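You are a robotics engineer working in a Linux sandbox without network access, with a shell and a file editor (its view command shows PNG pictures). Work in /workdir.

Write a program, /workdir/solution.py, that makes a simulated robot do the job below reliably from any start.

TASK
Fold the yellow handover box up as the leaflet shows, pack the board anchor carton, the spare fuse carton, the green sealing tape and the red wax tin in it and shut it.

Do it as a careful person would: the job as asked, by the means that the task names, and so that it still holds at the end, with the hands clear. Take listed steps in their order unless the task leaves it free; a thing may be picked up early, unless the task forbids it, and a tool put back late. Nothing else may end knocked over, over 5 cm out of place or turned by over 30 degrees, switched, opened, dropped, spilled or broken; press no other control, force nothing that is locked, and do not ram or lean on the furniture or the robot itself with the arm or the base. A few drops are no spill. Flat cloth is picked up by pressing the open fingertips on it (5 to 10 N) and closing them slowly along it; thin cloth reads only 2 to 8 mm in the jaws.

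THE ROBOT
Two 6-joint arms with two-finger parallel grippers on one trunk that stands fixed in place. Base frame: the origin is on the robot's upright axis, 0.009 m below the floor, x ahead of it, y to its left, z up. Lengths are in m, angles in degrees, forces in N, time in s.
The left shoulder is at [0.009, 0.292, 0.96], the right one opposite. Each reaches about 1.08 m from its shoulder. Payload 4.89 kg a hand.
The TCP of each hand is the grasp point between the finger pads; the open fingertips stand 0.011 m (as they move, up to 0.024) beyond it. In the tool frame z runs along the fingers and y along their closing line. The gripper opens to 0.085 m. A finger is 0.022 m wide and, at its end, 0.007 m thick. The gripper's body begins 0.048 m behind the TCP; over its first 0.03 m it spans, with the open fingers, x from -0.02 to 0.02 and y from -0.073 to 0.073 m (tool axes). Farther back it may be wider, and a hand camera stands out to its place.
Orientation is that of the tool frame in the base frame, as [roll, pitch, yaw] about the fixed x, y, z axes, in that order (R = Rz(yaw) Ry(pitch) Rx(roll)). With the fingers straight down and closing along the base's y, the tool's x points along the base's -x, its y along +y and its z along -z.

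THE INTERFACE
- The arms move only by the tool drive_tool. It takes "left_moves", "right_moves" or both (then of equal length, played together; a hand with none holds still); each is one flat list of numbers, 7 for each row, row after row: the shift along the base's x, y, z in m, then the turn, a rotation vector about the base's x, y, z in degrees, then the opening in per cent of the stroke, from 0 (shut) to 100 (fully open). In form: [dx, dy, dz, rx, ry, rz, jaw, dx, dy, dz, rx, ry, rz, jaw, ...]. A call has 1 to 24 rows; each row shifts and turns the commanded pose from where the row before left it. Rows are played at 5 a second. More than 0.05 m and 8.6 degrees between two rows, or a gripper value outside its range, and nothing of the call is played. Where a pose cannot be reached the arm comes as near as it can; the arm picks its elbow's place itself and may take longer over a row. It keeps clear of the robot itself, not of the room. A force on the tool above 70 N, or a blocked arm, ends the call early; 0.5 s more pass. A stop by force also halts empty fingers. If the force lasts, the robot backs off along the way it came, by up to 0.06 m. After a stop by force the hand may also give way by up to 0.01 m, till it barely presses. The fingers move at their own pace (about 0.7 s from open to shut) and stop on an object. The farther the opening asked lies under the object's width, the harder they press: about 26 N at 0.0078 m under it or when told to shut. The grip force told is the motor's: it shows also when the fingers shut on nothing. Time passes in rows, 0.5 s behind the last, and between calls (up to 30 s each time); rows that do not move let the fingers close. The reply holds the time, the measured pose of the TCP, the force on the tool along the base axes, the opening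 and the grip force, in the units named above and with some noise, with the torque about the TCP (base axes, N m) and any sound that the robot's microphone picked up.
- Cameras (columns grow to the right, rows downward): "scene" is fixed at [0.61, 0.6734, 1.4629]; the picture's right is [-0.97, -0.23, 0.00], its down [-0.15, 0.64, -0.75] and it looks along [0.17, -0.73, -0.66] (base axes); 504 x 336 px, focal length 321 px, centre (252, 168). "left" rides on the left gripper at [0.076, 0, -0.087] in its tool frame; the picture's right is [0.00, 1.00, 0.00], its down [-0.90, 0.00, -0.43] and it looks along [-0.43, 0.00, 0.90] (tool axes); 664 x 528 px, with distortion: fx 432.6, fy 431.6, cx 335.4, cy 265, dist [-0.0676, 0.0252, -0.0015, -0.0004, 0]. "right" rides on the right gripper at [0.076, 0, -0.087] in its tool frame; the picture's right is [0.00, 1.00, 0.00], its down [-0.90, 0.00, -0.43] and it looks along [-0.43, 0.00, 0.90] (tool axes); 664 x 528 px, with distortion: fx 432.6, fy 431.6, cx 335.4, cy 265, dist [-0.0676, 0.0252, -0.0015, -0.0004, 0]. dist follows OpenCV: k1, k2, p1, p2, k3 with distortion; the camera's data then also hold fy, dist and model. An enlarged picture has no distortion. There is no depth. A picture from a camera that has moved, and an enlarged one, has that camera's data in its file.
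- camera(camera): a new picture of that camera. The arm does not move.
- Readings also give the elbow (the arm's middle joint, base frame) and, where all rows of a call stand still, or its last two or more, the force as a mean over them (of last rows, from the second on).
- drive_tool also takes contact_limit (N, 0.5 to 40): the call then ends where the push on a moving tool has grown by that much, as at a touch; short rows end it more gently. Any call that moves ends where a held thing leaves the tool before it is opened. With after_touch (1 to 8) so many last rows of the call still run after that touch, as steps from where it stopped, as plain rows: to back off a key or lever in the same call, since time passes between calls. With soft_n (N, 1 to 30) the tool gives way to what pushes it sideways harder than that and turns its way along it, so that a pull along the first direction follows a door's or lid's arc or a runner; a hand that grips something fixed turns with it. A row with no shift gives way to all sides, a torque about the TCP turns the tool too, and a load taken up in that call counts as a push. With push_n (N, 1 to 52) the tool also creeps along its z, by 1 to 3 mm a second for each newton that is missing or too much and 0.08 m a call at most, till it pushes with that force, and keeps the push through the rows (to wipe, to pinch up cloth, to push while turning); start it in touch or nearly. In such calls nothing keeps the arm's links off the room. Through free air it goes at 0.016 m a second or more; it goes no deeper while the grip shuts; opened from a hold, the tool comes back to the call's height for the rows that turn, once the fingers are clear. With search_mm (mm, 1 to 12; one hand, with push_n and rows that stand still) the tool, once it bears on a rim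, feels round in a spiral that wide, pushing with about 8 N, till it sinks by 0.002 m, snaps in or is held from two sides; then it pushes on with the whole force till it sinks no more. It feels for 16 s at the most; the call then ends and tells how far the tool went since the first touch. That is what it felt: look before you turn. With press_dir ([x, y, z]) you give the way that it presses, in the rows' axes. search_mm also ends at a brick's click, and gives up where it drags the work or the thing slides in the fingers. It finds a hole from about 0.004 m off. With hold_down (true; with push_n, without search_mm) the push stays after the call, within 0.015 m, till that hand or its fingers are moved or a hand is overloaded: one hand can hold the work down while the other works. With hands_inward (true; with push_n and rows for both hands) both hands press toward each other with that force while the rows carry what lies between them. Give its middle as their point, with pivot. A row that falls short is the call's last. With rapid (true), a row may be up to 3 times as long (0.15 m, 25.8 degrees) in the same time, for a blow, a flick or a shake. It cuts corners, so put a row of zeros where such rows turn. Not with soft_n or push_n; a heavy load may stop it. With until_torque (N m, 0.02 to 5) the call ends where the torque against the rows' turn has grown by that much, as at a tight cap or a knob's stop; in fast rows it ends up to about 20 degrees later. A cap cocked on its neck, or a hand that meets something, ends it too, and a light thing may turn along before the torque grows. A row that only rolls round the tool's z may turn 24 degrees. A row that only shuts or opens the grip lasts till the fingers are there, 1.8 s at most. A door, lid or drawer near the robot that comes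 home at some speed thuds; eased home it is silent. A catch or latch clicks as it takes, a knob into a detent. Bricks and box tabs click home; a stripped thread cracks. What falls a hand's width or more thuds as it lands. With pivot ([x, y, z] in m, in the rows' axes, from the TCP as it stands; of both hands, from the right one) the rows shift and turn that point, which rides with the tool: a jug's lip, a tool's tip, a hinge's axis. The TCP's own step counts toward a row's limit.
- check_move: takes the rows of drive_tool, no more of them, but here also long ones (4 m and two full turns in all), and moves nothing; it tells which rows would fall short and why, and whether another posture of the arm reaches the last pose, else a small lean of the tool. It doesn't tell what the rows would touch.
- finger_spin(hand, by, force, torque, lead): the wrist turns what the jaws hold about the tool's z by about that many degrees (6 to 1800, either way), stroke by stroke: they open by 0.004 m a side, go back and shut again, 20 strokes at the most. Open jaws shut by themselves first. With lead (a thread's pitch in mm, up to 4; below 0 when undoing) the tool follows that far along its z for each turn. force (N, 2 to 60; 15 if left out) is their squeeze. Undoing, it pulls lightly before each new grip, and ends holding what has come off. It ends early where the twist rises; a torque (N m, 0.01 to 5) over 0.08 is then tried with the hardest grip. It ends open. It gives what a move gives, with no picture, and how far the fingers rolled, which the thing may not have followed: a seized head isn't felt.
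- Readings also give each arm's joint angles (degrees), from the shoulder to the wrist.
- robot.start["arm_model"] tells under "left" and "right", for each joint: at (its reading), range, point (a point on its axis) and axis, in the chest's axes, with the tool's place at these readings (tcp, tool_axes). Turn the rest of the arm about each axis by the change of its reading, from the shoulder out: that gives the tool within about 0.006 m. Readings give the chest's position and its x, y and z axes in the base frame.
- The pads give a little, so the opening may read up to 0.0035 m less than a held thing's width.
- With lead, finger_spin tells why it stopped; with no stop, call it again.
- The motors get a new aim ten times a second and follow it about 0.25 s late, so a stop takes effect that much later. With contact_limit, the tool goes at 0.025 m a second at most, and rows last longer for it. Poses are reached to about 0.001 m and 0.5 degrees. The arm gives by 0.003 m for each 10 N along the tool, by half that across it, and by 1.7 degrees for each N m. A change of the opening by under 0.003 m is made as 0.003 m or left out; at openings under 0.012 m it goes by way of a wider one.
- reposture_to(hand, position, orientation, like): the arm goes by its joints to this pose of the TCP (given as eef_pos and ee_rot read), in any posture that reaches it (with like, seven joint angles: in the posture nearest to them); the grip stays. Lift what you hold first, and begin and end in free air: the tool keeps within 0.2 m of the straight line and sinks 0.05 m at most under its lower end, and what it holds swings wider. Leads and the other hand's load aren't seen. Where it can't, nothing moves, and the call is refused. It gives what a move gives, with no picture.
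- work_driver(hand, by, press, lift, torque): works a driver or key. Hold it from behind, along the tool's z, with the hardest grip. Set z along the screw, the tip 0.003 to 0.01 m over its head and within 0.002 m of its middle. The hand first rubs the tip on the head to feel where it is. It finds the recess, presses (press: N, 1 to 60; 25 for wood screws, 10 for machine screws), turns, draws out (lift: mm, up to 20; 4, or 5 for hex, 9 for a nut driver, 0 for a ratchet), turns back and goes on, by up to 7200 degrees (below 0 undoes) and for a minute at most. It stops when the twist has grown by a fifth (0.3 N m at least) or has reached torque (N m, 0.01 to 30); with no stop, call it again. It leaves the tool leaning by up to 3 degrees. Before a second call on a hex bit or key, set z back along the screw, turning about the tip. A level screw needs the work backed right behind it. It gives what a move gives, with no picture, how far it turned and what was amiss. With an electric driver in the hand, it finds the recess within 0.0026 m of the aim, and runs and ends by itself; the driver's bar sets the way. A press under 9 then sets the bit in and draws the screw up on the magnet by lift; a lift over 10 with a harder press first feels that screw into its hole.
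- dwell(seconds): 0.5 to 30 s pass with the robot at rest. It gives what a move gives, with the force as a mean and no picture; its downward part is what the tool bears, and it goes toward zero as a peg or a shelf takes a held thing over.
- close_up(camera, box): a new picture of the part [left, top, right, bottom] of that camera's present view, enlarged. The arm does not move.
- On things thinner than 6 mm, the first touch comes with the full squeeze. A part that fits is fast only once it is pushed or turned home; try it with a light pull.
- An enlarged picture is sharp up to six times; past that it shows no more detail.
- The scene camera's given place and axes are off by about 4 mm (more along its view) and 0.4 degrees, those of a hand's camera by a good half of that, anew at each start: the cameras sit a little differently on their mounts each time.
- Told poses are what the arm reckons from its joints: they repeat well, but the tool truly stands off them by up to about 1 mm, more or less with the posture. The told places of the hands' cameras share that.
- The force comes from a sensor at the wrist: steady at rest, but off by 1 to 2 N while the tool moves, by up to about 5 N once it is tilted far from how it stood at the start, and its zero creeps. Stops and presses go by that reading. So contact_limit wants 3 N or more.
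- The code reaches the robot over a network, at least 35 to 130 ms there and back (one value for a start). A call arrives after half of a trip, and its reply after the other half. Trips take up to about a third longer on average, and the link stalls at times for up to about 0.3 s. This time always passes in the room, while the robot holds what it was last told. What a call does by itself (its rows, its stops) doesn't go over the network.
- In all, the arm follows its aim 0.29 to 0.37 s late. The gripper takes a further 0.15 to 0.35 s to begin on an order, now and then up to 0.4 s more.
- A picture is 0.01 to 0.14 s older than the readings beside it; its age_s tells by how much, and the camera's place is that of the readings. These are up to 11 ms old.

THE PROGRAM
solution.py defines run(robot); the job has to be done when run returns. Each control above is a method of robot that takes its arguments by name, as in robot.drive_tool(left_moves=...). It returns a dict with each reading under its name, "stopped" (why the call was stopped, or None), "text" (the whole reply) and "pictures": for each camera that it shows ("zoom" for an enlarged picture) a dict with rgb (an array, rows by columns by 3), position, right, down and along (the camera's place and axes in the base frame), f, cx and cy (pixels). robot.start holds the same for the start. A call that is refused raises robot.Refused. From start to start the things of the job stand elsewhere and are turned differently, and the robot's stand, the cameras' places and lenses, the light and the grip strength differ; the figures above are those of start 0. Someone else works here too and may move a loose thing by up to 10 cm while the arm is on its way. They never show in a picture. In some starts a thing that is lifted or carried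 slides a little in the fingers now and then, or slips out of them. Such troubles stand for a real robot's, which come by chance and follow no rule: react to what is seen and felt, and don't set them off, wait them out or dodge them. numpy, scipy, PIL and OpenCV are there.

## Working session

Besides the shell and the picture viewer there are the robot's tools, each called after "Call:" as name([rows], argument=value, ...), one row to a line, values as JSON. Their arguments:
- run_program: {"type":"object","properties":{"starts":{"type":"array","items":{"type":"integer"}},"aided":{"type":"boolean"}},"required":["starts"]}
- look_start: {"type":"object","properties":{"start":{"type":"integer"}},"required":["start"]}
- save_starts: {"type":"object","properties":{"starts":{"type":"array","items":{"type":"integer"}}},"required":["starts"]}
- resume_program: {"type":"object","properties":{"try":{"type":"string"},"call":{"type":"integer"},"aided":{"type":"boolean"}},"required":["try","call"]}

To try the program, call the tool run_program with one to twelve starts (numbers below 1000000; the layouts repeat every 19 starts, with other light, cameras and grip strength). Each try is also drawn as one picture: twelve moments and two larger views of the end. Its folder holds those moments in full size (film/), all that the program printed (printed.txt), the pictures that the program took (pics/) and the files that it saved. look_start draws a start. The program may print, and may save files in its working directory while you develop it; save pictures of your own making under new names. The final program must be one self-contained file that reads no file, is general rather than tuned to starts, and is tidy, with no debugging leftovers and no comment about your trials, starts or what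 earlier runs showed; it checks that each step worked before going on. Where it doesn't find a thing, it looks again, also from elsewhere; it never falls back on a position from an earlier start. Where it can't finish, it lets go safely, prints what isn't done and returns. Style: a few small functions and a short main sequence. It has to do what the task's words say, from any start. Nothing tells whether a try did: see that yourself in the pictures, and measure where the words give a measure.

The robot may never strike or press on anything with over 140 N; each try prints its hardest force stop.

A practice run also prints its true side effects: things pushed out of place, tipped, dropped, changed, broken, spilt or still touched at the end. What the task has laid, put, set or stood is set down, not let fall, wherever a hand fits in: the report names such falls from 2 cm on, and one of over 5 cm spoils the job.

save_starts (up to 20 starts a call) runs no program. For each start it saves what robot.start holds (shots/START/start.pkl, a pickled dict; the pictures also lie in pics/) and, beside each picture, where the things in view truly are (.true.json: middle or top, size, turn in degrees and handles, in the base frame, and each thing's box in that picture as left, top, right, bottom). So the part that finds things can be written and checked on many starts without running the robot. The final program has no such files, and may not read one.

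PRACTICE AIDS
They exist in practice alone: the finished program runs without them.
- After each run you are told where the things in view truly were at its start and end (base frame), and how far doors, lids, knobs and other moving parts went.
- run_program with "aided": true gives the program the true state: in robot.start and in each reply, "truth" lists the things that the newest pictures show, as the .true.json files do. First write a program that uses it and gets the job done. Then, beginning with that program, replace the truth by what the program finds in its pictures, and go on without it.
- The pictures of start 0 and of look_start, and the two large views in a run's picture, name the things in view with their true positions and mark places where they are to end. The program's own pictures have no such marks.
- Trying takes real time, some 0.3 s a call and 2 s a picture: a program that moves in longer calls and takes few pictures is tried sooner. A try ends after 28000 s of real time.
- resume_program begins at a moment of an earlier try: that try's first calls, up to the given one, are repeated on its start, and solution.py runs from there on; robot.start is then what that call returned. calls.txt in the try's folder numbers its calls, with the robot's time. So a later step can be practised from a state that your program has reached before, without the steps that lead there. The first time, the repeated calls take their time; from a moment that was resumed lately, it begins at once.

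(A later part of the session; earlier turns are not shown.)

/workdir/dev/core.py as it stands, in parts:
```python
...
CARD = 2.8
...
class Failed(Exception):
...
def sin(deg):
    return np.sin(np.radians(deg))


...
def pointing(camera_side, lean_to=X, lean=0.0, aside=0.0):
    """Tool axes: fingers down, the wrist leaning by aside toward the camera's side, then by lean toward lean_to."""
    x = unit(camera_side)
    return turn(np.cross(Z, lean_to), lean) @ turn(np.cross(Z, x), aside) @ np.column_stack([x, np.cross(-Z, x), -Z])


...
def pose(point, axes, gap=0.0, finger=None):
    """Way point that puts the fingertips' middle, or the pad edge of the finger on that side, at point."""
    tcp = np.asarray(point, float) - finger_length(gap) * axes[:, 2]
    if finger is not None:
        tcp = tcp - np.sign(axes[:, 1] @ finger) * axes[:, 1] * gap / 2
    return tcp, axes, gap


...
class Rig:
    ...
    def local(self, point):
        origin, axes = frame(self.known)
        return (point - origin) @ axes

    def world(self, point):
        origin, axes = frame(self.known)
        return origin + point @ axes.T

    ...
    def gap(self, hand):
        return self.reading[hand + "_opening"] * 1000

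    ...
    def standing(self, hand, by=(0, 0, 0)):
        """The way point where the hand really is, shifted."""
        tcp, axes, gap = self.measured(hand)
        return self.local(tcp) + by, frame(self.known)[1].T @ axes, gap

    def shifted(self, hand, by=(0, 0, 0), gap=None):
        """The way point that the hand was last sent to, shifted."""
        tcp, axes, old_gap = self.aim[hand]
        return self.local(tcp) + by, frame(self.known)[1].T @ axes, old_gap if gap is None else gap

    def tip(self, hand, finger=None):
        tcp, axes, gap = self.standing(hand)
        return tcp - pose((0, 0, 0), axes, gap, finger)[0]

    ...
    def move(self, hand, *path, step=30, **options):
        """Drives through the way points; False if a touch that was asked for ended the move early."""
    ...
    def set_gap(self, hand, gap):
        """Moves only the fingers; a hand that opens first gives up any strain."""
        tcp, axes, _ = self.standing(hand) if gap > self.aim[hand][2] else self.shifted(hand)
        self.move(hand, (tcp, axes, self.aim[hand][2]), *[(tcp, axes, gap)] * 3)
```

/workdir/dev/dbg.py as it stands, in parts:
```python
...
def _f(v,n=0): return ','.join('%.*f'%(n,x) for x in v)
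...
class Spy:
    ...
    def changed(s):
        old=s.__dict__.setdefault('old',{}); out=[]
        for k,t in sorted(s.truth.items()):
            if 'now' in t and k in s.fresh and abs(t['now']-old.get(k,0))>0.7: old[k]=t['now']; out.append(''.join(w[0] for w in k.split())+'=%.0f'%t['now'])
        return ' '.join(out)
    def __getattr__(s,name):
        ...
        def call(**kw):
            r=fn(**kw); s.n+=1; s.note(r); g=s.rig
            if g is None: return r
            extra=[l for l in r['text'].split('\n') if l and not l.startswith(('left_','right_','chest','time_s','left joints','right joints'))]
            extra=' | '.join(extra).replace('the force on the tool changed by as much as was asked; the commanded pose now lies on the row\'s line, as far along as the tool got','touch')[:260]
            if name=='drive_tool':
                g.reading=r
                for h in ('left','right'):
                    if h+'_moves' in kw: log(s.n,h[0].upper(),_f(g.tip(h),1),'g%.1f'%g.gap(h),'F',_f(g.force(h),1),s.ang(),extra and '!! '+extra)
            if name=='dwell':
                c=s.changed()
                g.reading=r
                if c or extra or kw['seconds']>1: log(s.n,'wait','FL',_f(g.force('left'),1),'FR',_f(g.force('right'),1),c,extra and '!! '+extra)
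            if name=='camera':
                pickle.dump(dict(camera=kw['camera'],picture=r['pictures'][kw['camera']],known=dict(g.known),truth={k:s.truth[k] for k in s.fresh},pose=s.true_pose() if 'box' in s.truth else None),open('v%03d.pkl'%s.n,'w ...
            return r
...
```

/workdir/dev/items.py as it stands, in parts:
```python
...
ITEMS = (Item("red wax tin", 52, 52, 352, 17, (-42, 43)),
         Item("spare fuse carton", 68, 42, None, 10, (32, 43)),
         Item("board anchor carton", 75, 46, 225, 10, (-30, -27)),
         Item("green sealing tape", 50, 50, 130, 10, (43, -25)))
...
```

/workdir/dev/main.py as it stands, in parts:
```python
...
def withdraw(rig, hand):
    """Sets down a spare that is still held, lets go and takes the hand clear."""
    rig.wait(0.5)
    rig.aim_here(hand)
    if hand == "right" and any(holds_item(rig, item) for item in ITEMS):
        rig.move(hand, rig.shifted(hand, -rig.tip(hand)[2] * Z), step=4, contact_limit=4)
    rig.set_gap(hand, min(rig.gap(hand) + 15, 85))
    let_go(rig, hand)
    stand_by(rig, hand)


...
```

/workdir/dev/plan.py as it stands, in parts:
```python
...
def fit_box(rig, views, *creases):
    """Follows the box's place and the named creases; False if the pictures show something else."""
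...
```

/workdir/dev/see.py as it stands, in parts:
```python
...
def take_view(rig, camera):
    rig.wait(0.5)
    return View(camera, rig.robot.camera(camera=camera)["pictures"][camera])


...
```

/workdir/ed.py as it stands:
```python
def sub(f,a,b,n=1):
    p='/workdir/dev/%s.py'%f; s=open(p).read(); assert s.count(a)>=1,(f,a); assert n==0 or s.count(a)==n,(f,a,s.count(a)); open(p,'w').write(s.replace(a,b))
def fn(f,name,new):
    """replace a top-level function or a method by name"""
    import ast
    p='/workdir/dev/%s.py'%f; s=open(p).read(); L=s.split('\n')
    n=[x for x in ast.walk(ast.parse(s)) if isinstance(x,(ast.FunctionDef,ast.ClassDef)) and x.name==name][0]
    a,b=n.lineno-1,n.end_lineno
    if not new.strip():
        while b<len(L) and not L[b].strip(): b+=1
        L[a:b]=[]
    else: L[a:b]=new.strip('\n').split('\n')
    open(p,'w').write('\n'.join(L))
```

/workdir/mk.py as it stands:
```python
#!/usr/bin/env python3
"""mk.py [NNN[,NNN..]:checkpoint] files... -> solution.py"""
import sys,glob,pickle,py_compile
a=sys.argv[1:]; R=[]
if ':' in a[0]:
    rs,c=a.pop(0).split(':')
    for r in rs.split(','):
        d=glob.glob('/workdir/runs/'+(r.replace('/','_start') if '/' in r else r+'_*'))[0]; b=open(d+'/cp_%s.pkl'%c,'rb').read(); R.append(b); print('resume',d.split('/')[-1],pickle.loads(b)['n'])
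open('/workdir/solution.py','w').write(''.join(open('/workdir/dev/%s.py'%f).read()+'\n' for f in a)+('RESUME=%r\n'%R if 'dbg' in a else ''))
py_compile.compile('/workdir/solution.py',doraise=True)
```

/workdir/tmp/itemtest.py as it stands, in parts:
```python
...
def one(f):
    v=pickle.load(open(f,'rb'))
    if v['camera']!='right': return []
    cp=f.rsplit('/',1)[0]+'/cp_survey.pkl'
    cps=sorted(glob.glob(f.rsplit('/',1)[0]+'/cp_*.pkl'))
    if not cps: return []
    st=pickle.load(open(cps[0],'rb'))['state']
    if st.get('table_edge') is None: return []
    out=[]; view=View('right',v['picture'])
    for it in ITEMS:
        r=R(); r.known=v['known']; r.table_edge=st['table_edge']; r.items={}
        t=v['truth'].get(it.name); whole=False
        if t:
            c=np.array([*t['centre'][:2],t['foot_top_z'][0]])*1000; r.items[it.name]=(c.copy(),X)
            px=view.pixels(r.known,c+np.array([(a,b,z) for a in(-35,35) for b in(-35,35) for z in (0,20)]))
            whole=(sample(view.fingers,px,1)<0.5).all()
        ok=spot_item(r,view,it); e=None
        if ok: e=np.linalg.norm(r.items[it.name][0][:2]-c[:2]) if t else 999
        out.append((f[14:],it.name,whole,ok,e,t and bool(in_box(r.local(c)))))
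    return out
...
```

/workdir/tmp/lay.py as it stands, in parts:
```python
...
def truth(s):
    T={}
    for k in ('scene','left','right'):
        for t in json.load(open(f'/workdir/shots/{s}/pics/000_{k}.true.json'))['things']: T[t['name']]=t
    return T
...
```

```bash
cd /workdir && cat > tmp/e6.py <<'EOF'
import sys; sys.path.insert(0,'/workdir')
from ed import *
fn('pack','place','''
def set_down(rig, item, goal):
    """Lowers the item to the goal, past a light brush with the lid if need be, and lets go."""
    for attempt in range(3):
        rig.move("right", (goal[0] - 3 * Z, *goal[1:]), step=4, contact_limit=4)
        if rig.standing("right")[0][2] < goal[0][2] + 3:
            break
    rig.set_gap("right", item.width + 6)
    rig.move("right", rig.shifted("right", 90 * Z))


def place(rig, item, lean):
    """Carries the item low, over the front wall, to its berth; if it slides as it is lifted, it is put back."""
    def at(x, y, height, axes=pointing(-X, -X, max(lean, 12))):
        return *pose((x, y, height + 2 + 10 * sin(lean)), axes, item.width)[:2], item.width - 5

    if not fit_box(rig, [take_view(rig, "left")], "back", "lid"):
        raise Failed("the box does not look as it should")
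    gripped, (x, y, _) = rig.shifted("right"), rig.tip("right")
    low_way = [at(item.berth[0], -185, 42), at(item.berth[0], -150, 70)] if y < -185 else []
    rig.move("right", at(x, y, 42 if low_way else 70, gripped[1]), step=20)
    if not holds_item(rig, item):
        return set_down(rig, item, gripped)
    for goal in [*low_way, at(*item.berth, 70)]:
        before = rig.tip("right")
        rig.move("right", goal, step=20)
        if not between_fingers(rig, item):
            rig.items[item.name] = rig.world((before + rig.tip("right")) * (0.5, 0.5, 0)), X
            return
    set_down(rig, item, at(*item.berth, CARD))
    rig.items[item.name] = rig.world(np.array([*item.berth, CARD])), X
''')
fn('pack','holds_item','''
def between_fingers(rig, item):
    return -3.6 < rig.gap("right") - item.width < 6


def holds_item(rig, item):
    return between_fingers(rig, item) and rig.reading["right_grip_force"] > 5
''')
sub('dbg',"'g%.1f'%g.gap(h),'F'","'g%.1f/%.0f'%(g.gap(h),r[h+'_grip_force']),'F'")
sub('dbg',"        return ' '.join(out)","""        for it in ITEMS:
            if it.name in s.fresh and s.rig:
                t=s.truth[it.name]; c=np.array(t['centre'])*1000
                if np.linalg.norm(c-old.get(it.name,c))>1.5: out.append('%s@%s t%s'%(it.name.split()[1],_f(s.rig.local(c)),t.get('tilt'))); old[it.name]=c
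                old.setdefault(it.name,c)
        return ' '.join(out)""")
EOF
python3 tmp/e6.py; ./mk.py 049/7:crease_lid $(cat parts) dbg y2
```

```text
resume 049_start7 457
```

```bash
cd /workdir && cat parts && head -c 600 solution.py && wc -l dev/*.py && tail -30 solution.py
```

```text
core see plan items hold fold front lid pack shut
"""Folds the handover box as its leaflet shows, packs the four spares and shuts the lid.

Lengths are in millimetres and angles in degrees. The work frame rides on the box: it starts on the
table under the middle of the box's floor, with x away from the robot, y toward the lid and z up.
"""
import re
from contextlib import suppress
from typing import NamedTuple

import cv2
import numpy as np
from scipy.ndimage import map_coordinates
from scipy.optimize import least_squares
from scipy.spatial.transform import Rotation

X, Y, Z = np.eye(3)
HANDS = ("left", "right")
OTHER = {"left": "right", "rig  187 dev/core.py
  104 dev/dbg.py
  156 dev/fold.py
   96 dev/front.py
   70 dev/hold.py
   67 dev/items.py
   85 dev/lid.py
   29 dev/main.py
  133 dev/pack.py
  119 dev/plan.py
  173 dev/see.py
   76 dev/shut.py
   13 dev/y1.py
    1 dev/y2.py
   27 dev/y3.py
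 1336 total
    pickle.dump(dict(n=rig.robot.n,name=name,at=rig.reading['left_eef_pos'],state={k:v for k,v in rig.__dict__.items() if k not in('robot','reading')}),open('cp_%s.pkl'%name,'wb')); log('== checkpoint',name,rig.robot.n,'t=%.0f'%rig.reading['time_s'])
def begin(robot):
    spy=Spy(robot); SPY[:]=[spy]; cp=None
    if RESUME:
        cp=min(map(pickle.loads,RESUME),key=lambda c:np.linalg.norm(np.subtract(c['at'],robot.start['left_eef_pos']))); spy.n=cp['n']
    rig=Rig(spy); spy.rig=rig
    if cp: rig.__dict__.update(cp['state'])
    return rig,cp and cp['name']
def dev_run(robot,steps):
    rig,done=begin(robot); names=[f.__name__ for f in steps]
    for f in steps[names.index(done)+1 if done in names else 0:]:
        try: f(rig)
        except Exception as e:
            print('FAILED',f.__name__,repr(e)); log(traceback.format_exc()[-600:]); snap(rig,(0,50,30),260); return
        rig.wait(0.5); checkpoint(rig,f.__name__)
    print('DONE')
_best=best_shift
def best_shift(rig,*a):
    s=_best(rig,*a); log('SHIFT',_f(s),'reach',[round(float(max(spare_reach(rig,h,(w[0]+s,*w[1:])) for h in hs))) for hs,w in a[0]],'edge',[round(float(off_table_edge(rig,rig.world(s+(*p,0))))) for p in a[1]]); return s
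_spot=spot_item
def spot_item(rig,view,item):
    ok=_spot(rig,view,item); t=rig.robot.truth.get(item.name); e=''
    if ok:
        f,d=rig.items[item.name]; e=_f(rig.local(f))
        if t: e+=' err %s a%.0f'%(_f(f-np.array([*t['centre'][:2],t['foot_top_z'][0]])*1000,1),(np.degrees(np.arctan2(d[1],d[0]))-t['yaw']+90)%180-90)
    log(rig.robot.n,'ITEM',item.name,ok,e); return ok

def run(robot): dev_run(robot,[survey,place_blank,raise_sides,turn_ears_in,raise_front,roll_front,lock_front,place_tray,raise_back,pin_lid,fold_wings,crease_lid,pack,shut_lid])

RESUME=[b'\x80\x04\x95\xa6\x12\x00\x00\x00\x00\x00\x00}\x94(\x8c\x01n\x94M\xc9\x01\x8c\x04name\x94\x8c\ncrease_lid\x94\x8c\x02at\x94]\x94(G?\xdde+\xd3\xc3a\x13G?\xd5\xe9\xe1\xb0\x89\xa0\'G?\xf0\xc7\x10\xcb)^\x9ee\x8c\x05state\x94}\x94(\x8c\x05known\x94}\x94(\x8c\x01x\x94\x8c\x16numpy._core.multiarray\x94\x8c\x06scalar\x94\x93\x94\x8c\x05numpy\x94\x8c\x05dtype\x94\x93\x94\x8c\x02f8\x94\x89\x88\x87\x94R\x94(K\x03\x8c\x01<\x94NNNJ\xff\xff\xff\xffJ\xff\xff\xff\xffK\x00t\x94bC\x08\\u\xca\xb8;/\x86@\x94\x86\x94R\x94\x8c\x01y\x94h\rh\x13C\x08o\xdbN \xf2{e@\x94\x86\x94R\x94\x8c\x01z\x94h\rh\x13C\x08\xbbZ\x0e\xc9\xcd\x0c\x87@\x94\x86\x94R\x94\x8c\x03yaw\x94h\rh\x13C\x08\xc7F\x97w`/\x1d@\x94\x86\x94R\x94\x8c\x04left\x94K\x00\x86\x94h\rh\x13C\x083|\x03\x12;\xa8\x03@\x94\x86\x94R\x94h%K\x01\x86\x94h\rh\x13C\x08\xce\x14\xda\xc9RN\x00\xc0\x94\x86\x94R\x94h%K\x02\x86\x94h\rh\x13C\x08\xccj\xae\x05\xf1\xb4\xf3?\x94\x86\x94R\x94h%K\x03\x86\x94h\rh\x13C\x08j\x89%6\xba\x8d\xde\xbf\x94\x86\x94R\x94h%K\x04\x86\x94h\rh\x13C\x08)\xba\xb6\xe2\x8bW\xcf\xbf\x94\x86\x94R\x94h%K\x05\x86\x94h\rh\x13C\x08CU\x0ew\x924\xe0\xbf\x94\x86\x94R\x94\x8c\x05right\x94K\x00\x86\x94h\rh\x13C\x08\xd0|(\xbd\xae\xc9\xa7?\x94\x86\x94R\x94h>K\x01\x86\x94h\rh\x13C\x08\xe0\xc15\x11\xe5\x82\xa0?\x94\x86\x94R\x94h>K\x02\x86\x94h\rh\x13C\x08\x84\xe3?\xe4\xc8h\xe9?\x94\x86\x94R\x94h>K\x03\x86\x94h\rh\x13C\x08\xb8\x07~\x7fjJ\xc2?\x94\x86\x94R\x94h>K\x04\x86\x94h\rh\x13C\x08\x06C\xaf\xc6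]\x85\xb2?\x94\x86\x94R\x94h>K\x05\x86\x94h\rh\x13C\x08`q\xf3\xae\xdd\x9b\x94\xbf\x94\x86\x94R\x94\x8c\x08far side\x94KY\x8c\x0cfar back ear\x94KQ\x8c\rfar front ear\x94KZ\x8c\tnear side\x94KY\x8c\rnear back ear\x94KQ\x8c\x0enear front ear\x94KZ\x8c\x05front\x94KZ\x8c\x08wall top\x94KX\x8c\ninner wall\x94K\\\x8c\x04back\x94h\rh\x13C\x08\xc5\x1f\xef\xe3\xa8\x07A@\x94\x86\x94R\x94\x8c\x03lid\x94h\rh\x13C\x086\x98\x8e\x98\x10\xf6B@\x94\x86\x94R\x94\x8c\x04flap\x94h\rh\x13C\x08W\xab3fM\xd9G@\x94\x86\x94R\x94\x8c\x08far wing\x94Ka\x8c\tnear wing\x94Kau\x8c\ntable_edge\x94h\x0b\x8c\x0c_reconstruct\x94\x93\x94h\x0e\x8c\x07ndarray\x94\x93\x94K\x00\x85\x94C\x01b\x94\x87\x94R\x94(K\x01KMK\x03\x86\x94h\x13\x89B8\x07\x00\x00\x8e\xe4\x91\xa4\x04<\x80@\xceyo\xad\xd1\xca\x80@\xbbZ\x0e\xc9\xcd\x0c\x87@P\xb6\xea\xae?D\x80@\xd1\xaa\xdfZ>{\x80@\xbbZ\x0e\xc9\xcd\x0c\x87@\x12\x88C\xb9zL\x80@\xd4\xdbO\x08\xab+\x80@\xbbZ\x0e\xc9\xcd\x0c\x87@\xd3Y\x9c\xc3\xb5T\x80@\xae\x19\x80k/\xb8\x7f@\xbbZ\x0e\xc9\xcd\x0c\x87@\x95+\xf5\xcd\xf0\\\x80@\xb6{`\xc6\x08\x19\x7f@\xbbZ\x0e\xc9\xcd\x0c\x87@W\xfdM\xd8+e\x80@\xbc\xdd@!\xe2y~@\xbbZ\x0e\xc9\xcd\x0c\x87@\x18\xcf\xa6\xe2fm\x80@\xc2?!|\xbb\xda}@\xbbZ\x0e\xc9\xcd\x0c\x87@\xda\xa0\xff\xec\xa1u\x80@\xc8\xa1\x01\xd7\x94;}@\xbbZ\x0e\xc9\xcd\x0c\x87@\x9crX\xf7\xdc}\x80@\xce\x03\xe21n\x9c|@\xbbZ\x0e\xc9\xcd\x0c\x87@^D\xb1\x01\x18\x86\x80@\xd6e\xc2\x8cG\xfd{@\xbbZ\x0e\xc9\xcd\x0c\x87@ \x16\n\x0cS\x8e\x80@\xdc\xc7\xa2\xe7 ^{@\xbbZ\x0e\xc9\xcd\x0c\x87@\xe2\xe7b\x16\x8e\x96\x80@\xe3)\x83B\xfa\xbez@\xbbZ\x0e\xc9\xcd\x0c\x87@\xa3\xb9\xbb \xc9\x9e\x80@\xe9\x8bc\x9d\xd3\x1fz@\xbbZ\x0e\xc9\xcd\x0c\x87@e\x8b\x14+\x04\xa7\x80@\xf0\xedC\xf8\xac\x80y@\xbbZ\x0e\xc9\xcd\x0c\x87@\']m5?\xaf\x80@\xf6O$S\x86\xe1x@\xbbZ\x0e\xc9\xcd\x0c\x87@\xe8.\xc6?z\xb7\x80@\xfc\xb1\x04\xae_Bx@\xbbZ\x0e\xc9\xcd\x0c\x87@\xaa\x00\x1fJ\xb5\xbf\x80@\x04\x14\xe5\x089\xa3w@\xbbZ\x0e\xc9\xcd\x0c\x87@l\xd2wT\xf0\xc7\x80@\nv\xc5c\x12\x04w@\xbbZ\x0e\xc9\xcd\x0c\x87@.\xa4\xd0^+\xd0\x80@\x10\xd8\xa5\xbe\xebdv@\xbbZ\x0e\xc9\xcd\x0c\x87@\xf0u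)if\xd8\x80@\x17:\x86\x19\xc5\xc5u@\xbbZ\x0e\xc9\xcd\x0c\x87@\xb2G\x82s\xa1\xe0\x80@\x1d\x9cft\x9e&u@\xbbZ\x0e\xc9\xcd\x0c\x87@s\x19\xdb}\xdc\xe8\x80@$\xfeF\xcfw\x87t@\xbbZ\x0e\xc9\xcd\x0c\x87@5\xeb3\x88\x17\xf1\x80@*`\'*Q\xe8s@\xbbZ\x0e\xc9\xcd\x0c\x87@\xf7\xbc\x8c\x92R\xf9\x80@1\xc2\x07\x85*Is@\xbbZ\x0e\xc9\xcd\x0c\x87@\xb9\x8e\xe5\x9c\x8d\x01\x81@8$\xe8\xdf\x03\xaar@\xbbZ\x0e\xc9\xcd\x0c\x87@z`>\xa7\xc8\t\x81@>\x86\xc8:\xdd\nr@\xbbZ\x0e\xc9\xcd\x0c\x87@<2\x97\xb1\x03\x12\x81@D\xe8\xa8\x95\xb6kq@\xbbZ\x0e\xc9\xcd\x0c\x87@\xfe\x03\xf0\xbb>\x1a\x81@KJ\x89\xf0\x8f\xccp@\xbbZ\x0e\xc9\xcd\x0c\x87@\xc0\xd5H\xc6y"\x81@R\xaciKi-p@\xbbZ\x0e\xc9\xcd\x0c\x87@\x82\xa7\xa1\xd0\xb4*\x81@\xb0\x1c\x94L\x85\x1co@\xbbZ\x0e\xc9\xcd\x0c\x87@Cy\xfa\xda\xef2\x81@\xbe\xe0T\x028\xdem@\xbbZ\x0e\xc9\xcd\x0c\x87@\x05KS\xe5*;\x81@\xcb\xa4\x15\xb8\xea\x9fl@\xbbZ\x0e\xc9\xcd\x0c\x87@\xc7\x1c\xac\xefeC\x81@\xd7h\xd6m\x9dak@\xbbZ\x0e\xc9\xcd\x0c\x87@\x89\xee\x04\xfa\xa0K\x81@\xe4,\x97#P#j@\xbbZ\x0e\xc9\xcd\x0c\x87@J\xc0]\x04\xdcS\x81@\xf2\xf0W\xd9\x02\xe5h@\xbbZ\x0e\xc9\xcd\x0c\x87@\x0c\x92\xb6\x0e\x17\\\x81@\xff\xb4\x18\x8f\xb5\xa6g@\xbbZ\x0e\xc9\xcd\x0c\x87@\xcec\x0f\x19Rd\x81@\x0cy\xd9Dhhf@\xbbZ\x0e\xc9\xcd\x0c\x87@\x905h#\x8dl\x81@\x19=\x9a\xfa\x1a*e@\xbbZ\x0e\xc9\xcd\x0c\x87@R\x07\xc1-\xc8t\x81@&\x01[\xb0\xcd\xebc@\xbbZ\x0e\xc9\xcd\x0c\x87@\x13\xd9\x198\x03}\x81@3\xc5\x1bf\x80\xadb@\xbbZ\x0e\xc9\xcd\x0c\x87@\xd5\xaarB>\x85\x81@@\x89\xdc\x1b3oa@\xbbZ\x0e\xc9\xcd\x0c\x87@\x97|\xcbLy\x8d\x81@MM\x9d\xd1\xe50`@\xbbZ\x0e\xc9\xcd\x0c\x87@YN$W\xb4\x95\x81@\xb4"\xbc\x0e1\xe5]@\xbbZ\x0e\xc9\xcd\x0c\x87@\x1a }a\xef\x9d\x81@\xce\xaa=z\x96h[@\xbbZ\x0e\xc9\xcd\x0c\x87@\xdc\xf1\xd5k*\xa6\x81@\xe82\xbf\xe5\xfb\xebX@\xbbZ\x0e\xc9\xcd\x0c\x87@\x9e\xc3.ve\xae\x81@\x02\xbb@QaoV@\xbbZ\x0e\xc9\xcd\x0c\x87@`\x95\x87\x80\xa0\xb6\x81@\x1cC\xc2\xbc\xc6\xf2S@\xbbZ\x0e\xc9\xcd\x0c\x87@"g\xe0\x8a\xdb\xbe\x81@7\xcbC(,vQ@\xbbZ\x0e\xc9\xcd\x0c\x87@\xe389\x95\x16\xc7\x81@\xa2\xa6\x8a\'#\xf3M@\xbbZ\x0e\xc9\xcd\x0c\x87@\xa5\n\x92\x9fQ\xcf\x81@\xd4\xb6\x8d\xfe\xed\xf9H@\xbbZ\x0e\xc9\xcd\x0c\x87@g\xdc\xea\xa9\x8c\xd7\x81@\x08\xc7\x90\xd5\xb8\x00D@\xbbZ\x0e\xc9\xcd\x0c\x87@)\xaeC\xb4\xc7\xdf\x81@x\xae\'Y\x07\x0f>@\xbbZ\x0e\xc9\xcd\x0c\x87@\xea\x7f\x9c\xbe\x02\xe8\x81@\xe8\xce-\x07\x9d\x1c4@\xbbZ\x0e\xc9\xcd\x0c\x87@\xacQ\xf5\xc8=\xf0\x81@\x90\xdegjeT$@\xbbZ\x0e\xc9\xcd\x0c\x87@n#N\xd3x\xf8\x81@\x00\xdc\x07\x9d1\xe4\xcb?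\xbbZ\x0e\xc9\xcd\x0c\x87@0\xf5\xa6\xdd\xb3\x00\x82@\xc0\x9f\x7f\xddCu#\xc0\xbbZ\x0e\xc9\xcd\x0c\x87@\xf2\xc6\xff\xe7\xee\x08\x82@\x80\xaf\xb9@\x0c\xad3\xc0\xbbZ\x0e\xc9\xcd\x0c\x87@\xb3\x98X\xf2)\x11\x82@\x10\x8f\xb3\x92v\x9f=\xc0\xbbZ\x0e\xc9\xcd\x0c\x87@uj\xb1\xfcd\x19\x82@T\xb7Vr\xf0\xc8C\xc0\xbbZ\x0e\xc9\xcd\x0c\x87@7<\n\x07\xa0!\x82@ \xa7S\x9b%\xc2H\xc0\xbbZ\x0e\xc9\xcd\x0c\x87@\xf9\rc\x11\xdb)\x82@\xec\x96P\xc4Z\xbbM\xc0\xbbZ\x0e\xc9\xcd\x0c\x87@\xba\xdf\xbb\x1b\x162\x82@^\xc3\xa6\xf6GZQ\xc0\xbbZ\x0e\xc9\xcd\x0c\x87@|\xb1\x14&Q:\x82@B;%\x8b\xe2\xd6S\xc0\xbbZ\x0e\xc9\xcd\x0c\x87@>\x83m0\x8cB\x82@*\xb3\xa3\x1f}SV\xc0\xbbZ\x0e\xc9\xcd\x0c\x87@\x00U\xc6:\xc7J\x82@\x0e+"\xb4\x17\xd0X\xc0\xbbZ\x0e\xc9\xcd\x0c\x87@\xc2&\x1fE\x02S\x82@\xf6\xa2\xa0H\xb2L[\xc0\xbbZ\x0e\xc9\xcd\x0c\x87@\x84\xf8wO=[\x82@\xda\x1a\x1f\xddL\xc9]\xc0\xbbZ\x0e\xc9\xcd\x0c\x87@E\xca\xd0Yxc\x82@_\xc9\xce\xb8\xf3"`\xc0\xbbZ\x0e\xc9\xcd\x0c\x87@\x07\x9c)d\xb3k\x82@S\x05\x0e\x03Aaa\xc0\xbbZ\x0e\xc9\xcd\x0c\x87@\xc9m\x82n\xees\x82@EAMM\x8e\x9fb\xc0\xbbZ\x0e\xc9\xcd\x0c\x87@\x8a?\xdbx)|\x82@9}\x8c\x97\xdb\xddc\xc0\xbbZ\x0e\xc9\xcd\x0c\x87@L\x114\x83d\x84\x82@+\xb9\xcb\xe1(\x1ce\xc0\xbbZ\x0e\xc9\xcd\x0c\x87@\x0e\xe3\x8c\x8d\x9f\x8c\x82@\x1f\xf5\n,vZf\xc0\xbbZ\x0e\xc9\xcd\x0c\x87@\xd0\xb4\xe5\x97\xda\x94\x82@\x111Jv\xc3\x98g\xc0\xbbZ\x0e\xc9\xcd\x0c\x87@\x92\x86>\xa2\x15\x9d\x82@\x05m\x89\xc0\x10\xd7h\xc0\xbbZ\x0e\xc9\xcd\x0c\x87@TX\x97\xacP\xa5\x82@\xf7\xa8\xc8\n^\x15j\xc0\xbbZ\x0e\xc9\xcd\x0c\x87@\x15*\xf0\xb6\x8b\xad\x82@\xe9\xe4\x07U\xabSk\xc0\xbbZ\x0e\xc9\xcd\x0c\x87@\x94t\x94bhphrK\x00\x85\x94ht\x87\x94R\x94(K\x01K\x03\x85\x94h\x13\x89C\x18\xe51\xb9l\x87\xd4\xef?\xe78\x9f\x82\x87V\xba?\x00\x00\x00\x00\x00\x00\x00\x00\x94t\x94b\x86\x94\x8c\x07leaflet\x94hphrK\x00\x85\x94ht\x87\x94R\x94(K\x01K*K\x03\x86\x94h\x13\x89B\xf0\x03\x00\x00\x03\xce\xddL\x87c\x90@\xd0\x13\xe3\x1esc6@\xbbZ\x0e\xc9\xcd\x0c\x87@\xe9\x99\xfb\n\x9bT\x90@\xf0B\x1d\xb2\x9f\xaa?@\xbbZ\x0e\xc9\xcd\x0c\x87@\xcee\x19\xc9\xaeE\x90@\x08\xb9\xab"\xe6xD@\xbbZ\x0e\xc9\xcd\x0c\x87@\xb417\x87\xc26\x90@\x94\xd0Hl|\x1cI@\xbbZ\x0e\xc9\xcd\x0c\x87@\x9a\xfdTE\xd6\'\x90@$\xe8\xe5\xb5\x12\xc0M@\xbbZ\x0e\xc9\xcd\x0c\x87@\x80\xc9r\x03\xea\x18\x90@\xd8\x7f\xc1\x7f\xd41Q@\xbbZ\x0e\xc9\xcd\x0c\x87@f\x95\x90\xc1\xfd\t\x90@\x9f\x0b\x90\xa4\x9f\x83S@\xbbZ\x0e\xc9\xcd\x0c\x87@\x97\xc2\\\xff"\xf6\x8f@f\x97^\xc9j\xd5U@\xbbZ\x0e\xc9\xcd\x0c\x87@cZ\x98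{J\xd8\x8f@-#-\xee5\'X@\xbbZ\x0e\xc9\xcd\x0c\x87@.\xf2\xd3\xf7q\xba\x8f@\xf4\xae\xfb\x12\x01yZ@\xbbZ\x0e\xc9\xcd\x0c\x87@\xfa\x89\x0ft\x99\x9c\x8f@\xba:\xca7\xcc\xca\\@\xbbZ\x0e\xc9\xcd\x0c\x87@\xc6!K\xf0\xc0~\x8f@\x82\xc6\x98\\\x97\x1c_@\xbbZ\x0e\xc9\xcd\x0c\x87@\x91\xb9\x86l\xe8`\x8f@$\xa9\xb3@1\xb7`@\xbbZ\x0e\xc9\xcd\x0c\x87@\\Q\xc2\xe8\x0fC\x8f@\x08\xef\x1a\xd3\x16\xe0a@\xbbZ\x0e\xc9\xcd\x0c\x87@(\xe9\xfdd7%\x8f@\xeb4\x82e\xfc\x08c@\xbbZ\x0e\xc9\xcd\x0c\x87@\xf4\x809\xe1^\x07\x8f@\xcez\xe9\xf7\xe11d@\xbbZ\x0e\xc9\xcd\x0c\x87@\xc0\x18u]\x86\xe9\x8e@\xb2\xc0P\x8a\xc7Ze@\xbbZ\x0e\xc9\xcd\x0c\x87@\x8b\xb0\xb0\xd9\xad\xcb\x8e@\x95\x06\xb8\x1c\xad\x83f@\xbbZ\x0e\xc9\xcd\x0c\x87@WH\xecU\xd5\xad\x8e@yL\x1f\xaf\x92\xacg@\xbbZ\x0e\xc9\xcd\x0c\x87@"\xe0\'\xd2\xfc\x8f\x8e@\\\x92\x86Ax\xd5h@\xbbZ\x0e\xc9\xcd\x0c\x87@\xeewcN$r\x8e@?\xd8\xed\xd3]\xfei@\xbbZ\x0e\xc9\xcd\x0c\x87@\xba\x0f\x9f\xcaKT\x8e@#\x1eUfC\'k@\xbbZ\x0e\xc9\xcd\x0c\x87@\x85\xa7\xdaFs6\x8e@\x06d\xbc\xf8(Pl@\xbbZ\x0e\xc9\xcd\x0c\x87@Q?\x16\xc3\x9a\x18\x8e@\xea\xa9#\x8b\x0eym@\xbbZ\x0e\xc9\xcd\x0c\x87@\x1c\xd7Q?\xc2\xfa\x8d@\xcd\xef\x8a\x1d\xf4\xa1n@\xbbZ\x0e\xc9\xcd\x0c\x87@\xe8n\x8d\xbb\xe9\xdc\x8d@\xb05\xf2\xaf\xd9\xcao@\xbbZ\x0e\xc9\xcd\x0c\x87@\xb4\x06\xc97\x11\xbf\x8d@\xca\xbd,\xa1\xdfyp@\xbbZ\x0e\xc9\xcd\x0c\x87@\x7f\x9e\x04\xb48\xa1\x8d@\xbc``jR\x0eq@\xbbZ\x0e\xc9\xcd\x0c\x87@K6@0`\x83\x8d@\xae\x03\x943\xc5\xa2q@\xbbZ\x0e\xc9\xcd\x0c\x87@\x16\xce{\xac\x87e\x8d@\x9f\xa6\xc7\xfc77r@\xbbZ\x0e\xc9\xcd\x0c\x87@\xe2e\xb7(\xafG\x8d@\x91I\xfb\xc5\xaa\xcbr@\xbbZ\x0e\xc9\xcd\x0c\x87@\xad\xfd\xf2\xa4\xd6)\x8d@\x83\xec.\x8f\x1d`s@\xbbZ\x0e\xc9\xcd\x0c\x87@y\x95.!\xfe\x0b\x8d@t\x8fbX\x90\xf4s@\xbbZ\x0e\xc9\xcd\x0c\x87@E-j\x9d%\xee\x8c@f2\x96!\x03\x89t@\xbbZ\x0e\xc9\xcd\x0c\x87@\x10\xc5\xa5\x19M\xd0\x8c@X\xd5\xc9\xeau\x1du@\xbbZ\x0e\xc9\xcd\x0c\x87@\xdc\\\xe1\x95t\xb2\x8c@Jx\xfd\xb3\xe8\xb1u@\xbbZ\x0e\xc9\xcd\x0c\x87@\xa7\xf4\x1c\x12\x9c\x94\x8c@<\x1b1}[Fv@\xbbZ\x0e\xc9\xcd\x0c\x87@s\x8cX\x8e\xc3v\x8c@-\xbedF\xce\xdav@\xbbZ\x0e\xc9\xcd\x0c\x87@>$\x94\n\xebX\x8c@\x1fa\x98\x0fAow@\xbbZ\x0e\xc9\xcd\x0c\x87@\n\xbc\xcf\x86\x12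;\x8c@\x10\x04\xcc\xd8\xb3\x03x@\xbbZ\x0e\xc9\xcd\x0c\x87@\xd6S\x0b\x03:\x1d\x8c@\x02\xa7\xff\xa1&\x98x@\xbbZ\x0e\xc9\xcd\x0c\x87@\xa1\xebF\x7fa\xff\x8b@\xf4I3k\x99,y@\xbbZ\x0e\xc9\xcd\x0c\x87@\x94t\x94b\x8c\x05items\x94}\x94(\x8c\x0bred wax tin\x94hphrK\x00\x85\x94ht\x87\x94R\x94(K\x01K\x03\x85\x94h\x13\x89C\x18\x00\x00\x00\x00\x1c\xf9\x8d@\x00\x00\x00@\xf3\x99d\xc0\xbbZ\x0e\xc9\xcdl\x87@\x94t\x94bhphrK\x00\x85\x94ht\x87\x94R\x94(K\x01K\x03\x85\x94h\x13\x89C\x18\xcc;\x7ff\x9e\xa0\xe6?\xcd;\x7ff\x9e\xa0\xe6?\x00\x00\x00\x00\x00\x00\x00\x00\x94t\x94b\x86\x94\x8c\x11spare fuse carton\x94hphrK\x00\x85\x94ht\x87\x94R\x94(K\x01K\x03\x85\x94h\x13\x89C\x18\x00\x00\x00@\xd7t\x8d@\x00\x00\x00\x80I\x01W\xc0\xbbZ\x0e\xc9\xcdl\x87@\x94t\x94bhphrK\x00\x85\x94ht\x87\x94R\x94(K\x01K\x03\x85\x94h\x13\x89C\x18\xf4\x01\xd0:X\xd7\xef\xbf\xc5[\x94\xb0\x13y\xb9?\x00\x00\x00\x00\x00\x00\x00\x00\x94t\x94b\x86\x94\x8c\x13board anchor carton\x94hphrK\x00\x85\x94ht\x87\x94R\x94(K\x01K\x03\x85\x94h\x13\x89C\x18\x00\x00\x00\xa0\xa5\xf7\x8a@\x00\x00\x00`{\xc1f\xc0\xbbZ\x0e\xc9\xcdl\x87@\x94t\x94bhphrK\x00\x85\x94ht\x87\x94R\x94(K\x01K\x03\x85\x94h\x13\x89C\x18\x84\xea\x99\x05\x8e\xa7\xef?\xf4)\xc14\x1b\xc2\xc2?\x00\x00\x00\x00\x00\x00\x00\x00\x94t\x94b\x86\x94\x8c\x12green sealing tape\x94hphrK\x00\x85\x94ht\x87\x94R\x94(K\x01K\x03\x85\x94h\x13\x89C\x18\x00\x00\x00\xe0\x1br\x8a@\x00\x00\x00`\xe6\xcbX\xc0\xbbZ\x0e\xc9\xcdl\x87@\x94t\x94bhphrK\x00\x85\x94ht\x87\x94R\x94(K\x01K\x03\x85\x94h\x13\x89C\x18\x07r%\x94%\x9f\xdc?\xc1\x8c&\xd2%\x9f\xec?\x00\x00\x00\x00\x00\x00\x00\x00\x94t\x94b\x86\x94u\x8c\x03aim\x94}\x94(h%hphrK\x00\x85\x94ht\x87\x94R\x94(K\x01K\x03\x85\x94h\x13\x89C\x18d\x19G\xe0\xe0\xcc|@D(\x90\x96cbu@^-\x87\xe4f^\x90@\x94t\x94bhphrK\x00\x85\x94ht\x87\x94R\x94(K\x01K\x03K\x03\x86\x94h\x13\x89CH!o\xf1Cd\xc4\xec\xbf\x0bb*\x8dH@\xc0\xbf\xe7lD\xfb$\xd4\xda?\x80\xe6\xf0\x96\xfet\xbd\xbf\x07\x99\x87\x07\xb5\xbd\xef?\x8c\x05\x84\xd2\xd8x\xab?R\x987w-\x0c\xdb\xbfB\x96\x89\xde\x94I=<e\xd7-0y\x00\xed\xbf\x94t\x94bG@U@\x00\x00\x00\x00\x00\x87\x94h>hphrK\x00\x85\x94ht\x87\x94R\x94(K\x01K\x03\x85\x94h\x13\x89C\x18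,\xb1(\xda\xd6\xd4\x84@\xd4\xc0B\x16GmF\xc0\xbbZ\x0e\xc9\xcd\x8c\x8e@\x94t\x94bhphrK\x00\x85\x94ht\x87\x94R\x94(K\x01K\x03K\x03\x86\x94h\x13\x89CH\x08\x99\x87\x07\xb5\xbd\xef\xbf\x88\xa1\xff\xe4\x0ce\xbf\xbf\xc7n\xf4\xd4\n\xd3\xa0\xbf\x0cb*\x8dH@\xc0\xbf\x96\x04e\x94\xd4\xa8\xee?\xee\xd5r\xef,n\xd0?\xc0\x8d\xd7D\xe7\x90i\xbc\x90\x06\x93\xc1}\x90\xd0?\x15\xbfHG\xdd\xe8\xee\xbf\x94t\x94bh\rh\x13C\x08\x00\x00\x00\x00\x00@U@\x94\x86\x94R\x94\x87\x94u\x8c\x05heard\x94\x8c\x0cclick, click\x94uu.']
```

Call:
resume_program(try="049_start7", call=457, aided=true)

```text
start 7: the program ran to its end; ended at 1157 s after 188 calls; force stops 0; side effects: none; picture: runs/050_start7/film.png
truly, at the start (base frame, m): yellow handover box middle [0.736, 0.188, 0.739], turned 10.0 degrees; board anchor carton middle [0.86, -0.182, 0.76], turned -172.0 degrees; yellow handover box inside top [0.735, 0.189, 0.741], turned 10.0 degrees; spare fuse carton middle [0.942, -0.078, 0.76], turned -166.0 degrees; green sealing tape middle [0.844, -0.097, 0.759], turned -169.0 degrees; red wax tin middle [0.958, -0.163, 0.76], turned -169.0 degrees; yellow handover box lid middle [0.695, 0.426, 0.739], turned to 0.0 degrees (shut 90.0, open 0.0); yellow handover box back wall middle [0.715, 0.309, 0.739], turned to -0.0 degrees (shut 90.0, open 0.0); yellow handover box left lid wing middle [0.588, 0.411, 0.739], turned to 0.0 degrees (shut 90.0, open 0.0); yellow handover box left back ear middle [0.599, 0.289, 0.739], turned to 0.0 degrees (shut 90.0, open 0.0); yellow handover box right lid wing middle [0.801, 0.447, 0.739], turned to 0.0 degrees (shut 90.0, open 0.0); yellow handover box lid flap middle [0.676, 0.537, 0.739], turned to 0.0 degrees (shut 90.0,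 open 0.0); yellow handover box right back ear middle [0.831, 0.328, 0.739], turned to 0.0 degrees (shut 90.0, open 0.0); yellow handover box left front ear middle [0.64, 0.047, 0.739], turned to -0.0 degrees (shut 90.0, open 0.0); yellow handover box left side middle [0.619, 0.168, 0.739], turned to 0.0 degrees (shut 90.0, open 0.0); yellow handover box inner wall middle [0.766, 0.008, 0.739], turned to -0.0 degrees (shut 90.0, open 0.0)
truly, at the end (base frame, m): yellow handover box middle [0.707, 0.171, 0.739], turned 7.0 degrees; yellow handover box wall top middle [0.718, 0.078, 0.792], turned to 93.6 degrees (shut 90.0, open 0.0); yellow handover box front wall middle [0.718, 0.075, 0.766], turned to 89.5 degrees (shut 90.0, open 0.0); yellow handover box inner wall middle [0.717, 0.082, 0.766], turned to 86.9 degrees (shut 90.0, open 0.0); yellow handover box lid flap middle [0.717, 0.086, 0.764], turned to 84.2 degrees (shut 90.0, open 0.0); yellow handover box lid middle [0.706, 0.178, 0.789], turned to 94.2 degrees (shut 90.0, open 0.0); yellow handover box left side middle [0.616, 0.16, 0.766], turned to 89.7 degrees (shut 90.0, open 0.0); yellow handover box left lid wing middle [0.622, 0.165, 0.768], turned to 97.4 degrees (shut 90.0, open 0.0); yellow handover box right lid wing middle [0.791, 0.186, 0.768], turned to 93.9 degrees (shut 90.0, open 0.0); yellow handover box right side middle [0.798, 0.182, 0.766], turned to 89.7 degrees (shut 90.0, open 0.0); yellow handover box left back ear middle [0.634, 0.257, 0.766], turned to 89.5 degrees (shut 90.0, open 0.0); spares board middle [0.901, -0.13, 0.744], turned -169.0 degrees; yellow handover box back wall middle [0.695, 0.268, 0.766], turned to 87.8 degrees (shut 90.0, open 0.0)
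truly, parts that move: yellow handover box lid turns from 90 (shut) to 0 (open) degrees: 0 at the start, 0 to 94.2 on the way, 94.2 at the end; yellow handover box back wall turns from 90 (shut) to 0 (open) degrees: -0 at the start, -1 to 90.5 on the way, 87.8 at the end; yellow handover box left lid wing turns from 90 (shut) to 0 (open) degrees: 0 at the start, 0 to 168.9 on the way, 97.4 at the end; yellow handover box left back ear turns from 90 (shut) to 0 (open) degrees: 0 at the start, -77.7 to 139.5 on the way, 89.5 at the end; yellow handover box right lid wing turns from 90 (shut) to 0 (open) degrees: 0 at the start, 0 to 165.9 on the way, 93.9 at the end; yellow handover box lid flap turns from 90 (shut) to 0 (open) degrees: 0 at the start, -1.8 to 107.8 on the way, 84.2 at the end; yellow handover box right back ear turns from 90 (shut) to 0 (open) degrees: 0 at the start, -72.3 to 140.3 on the way, 89.7 at the end; yellow handover box left front ear turns from 90 (shut) to 0 (open) degrees: -0 at the start, -77.7 to 140.4 on the way, 89.6 at the end
DONE
```

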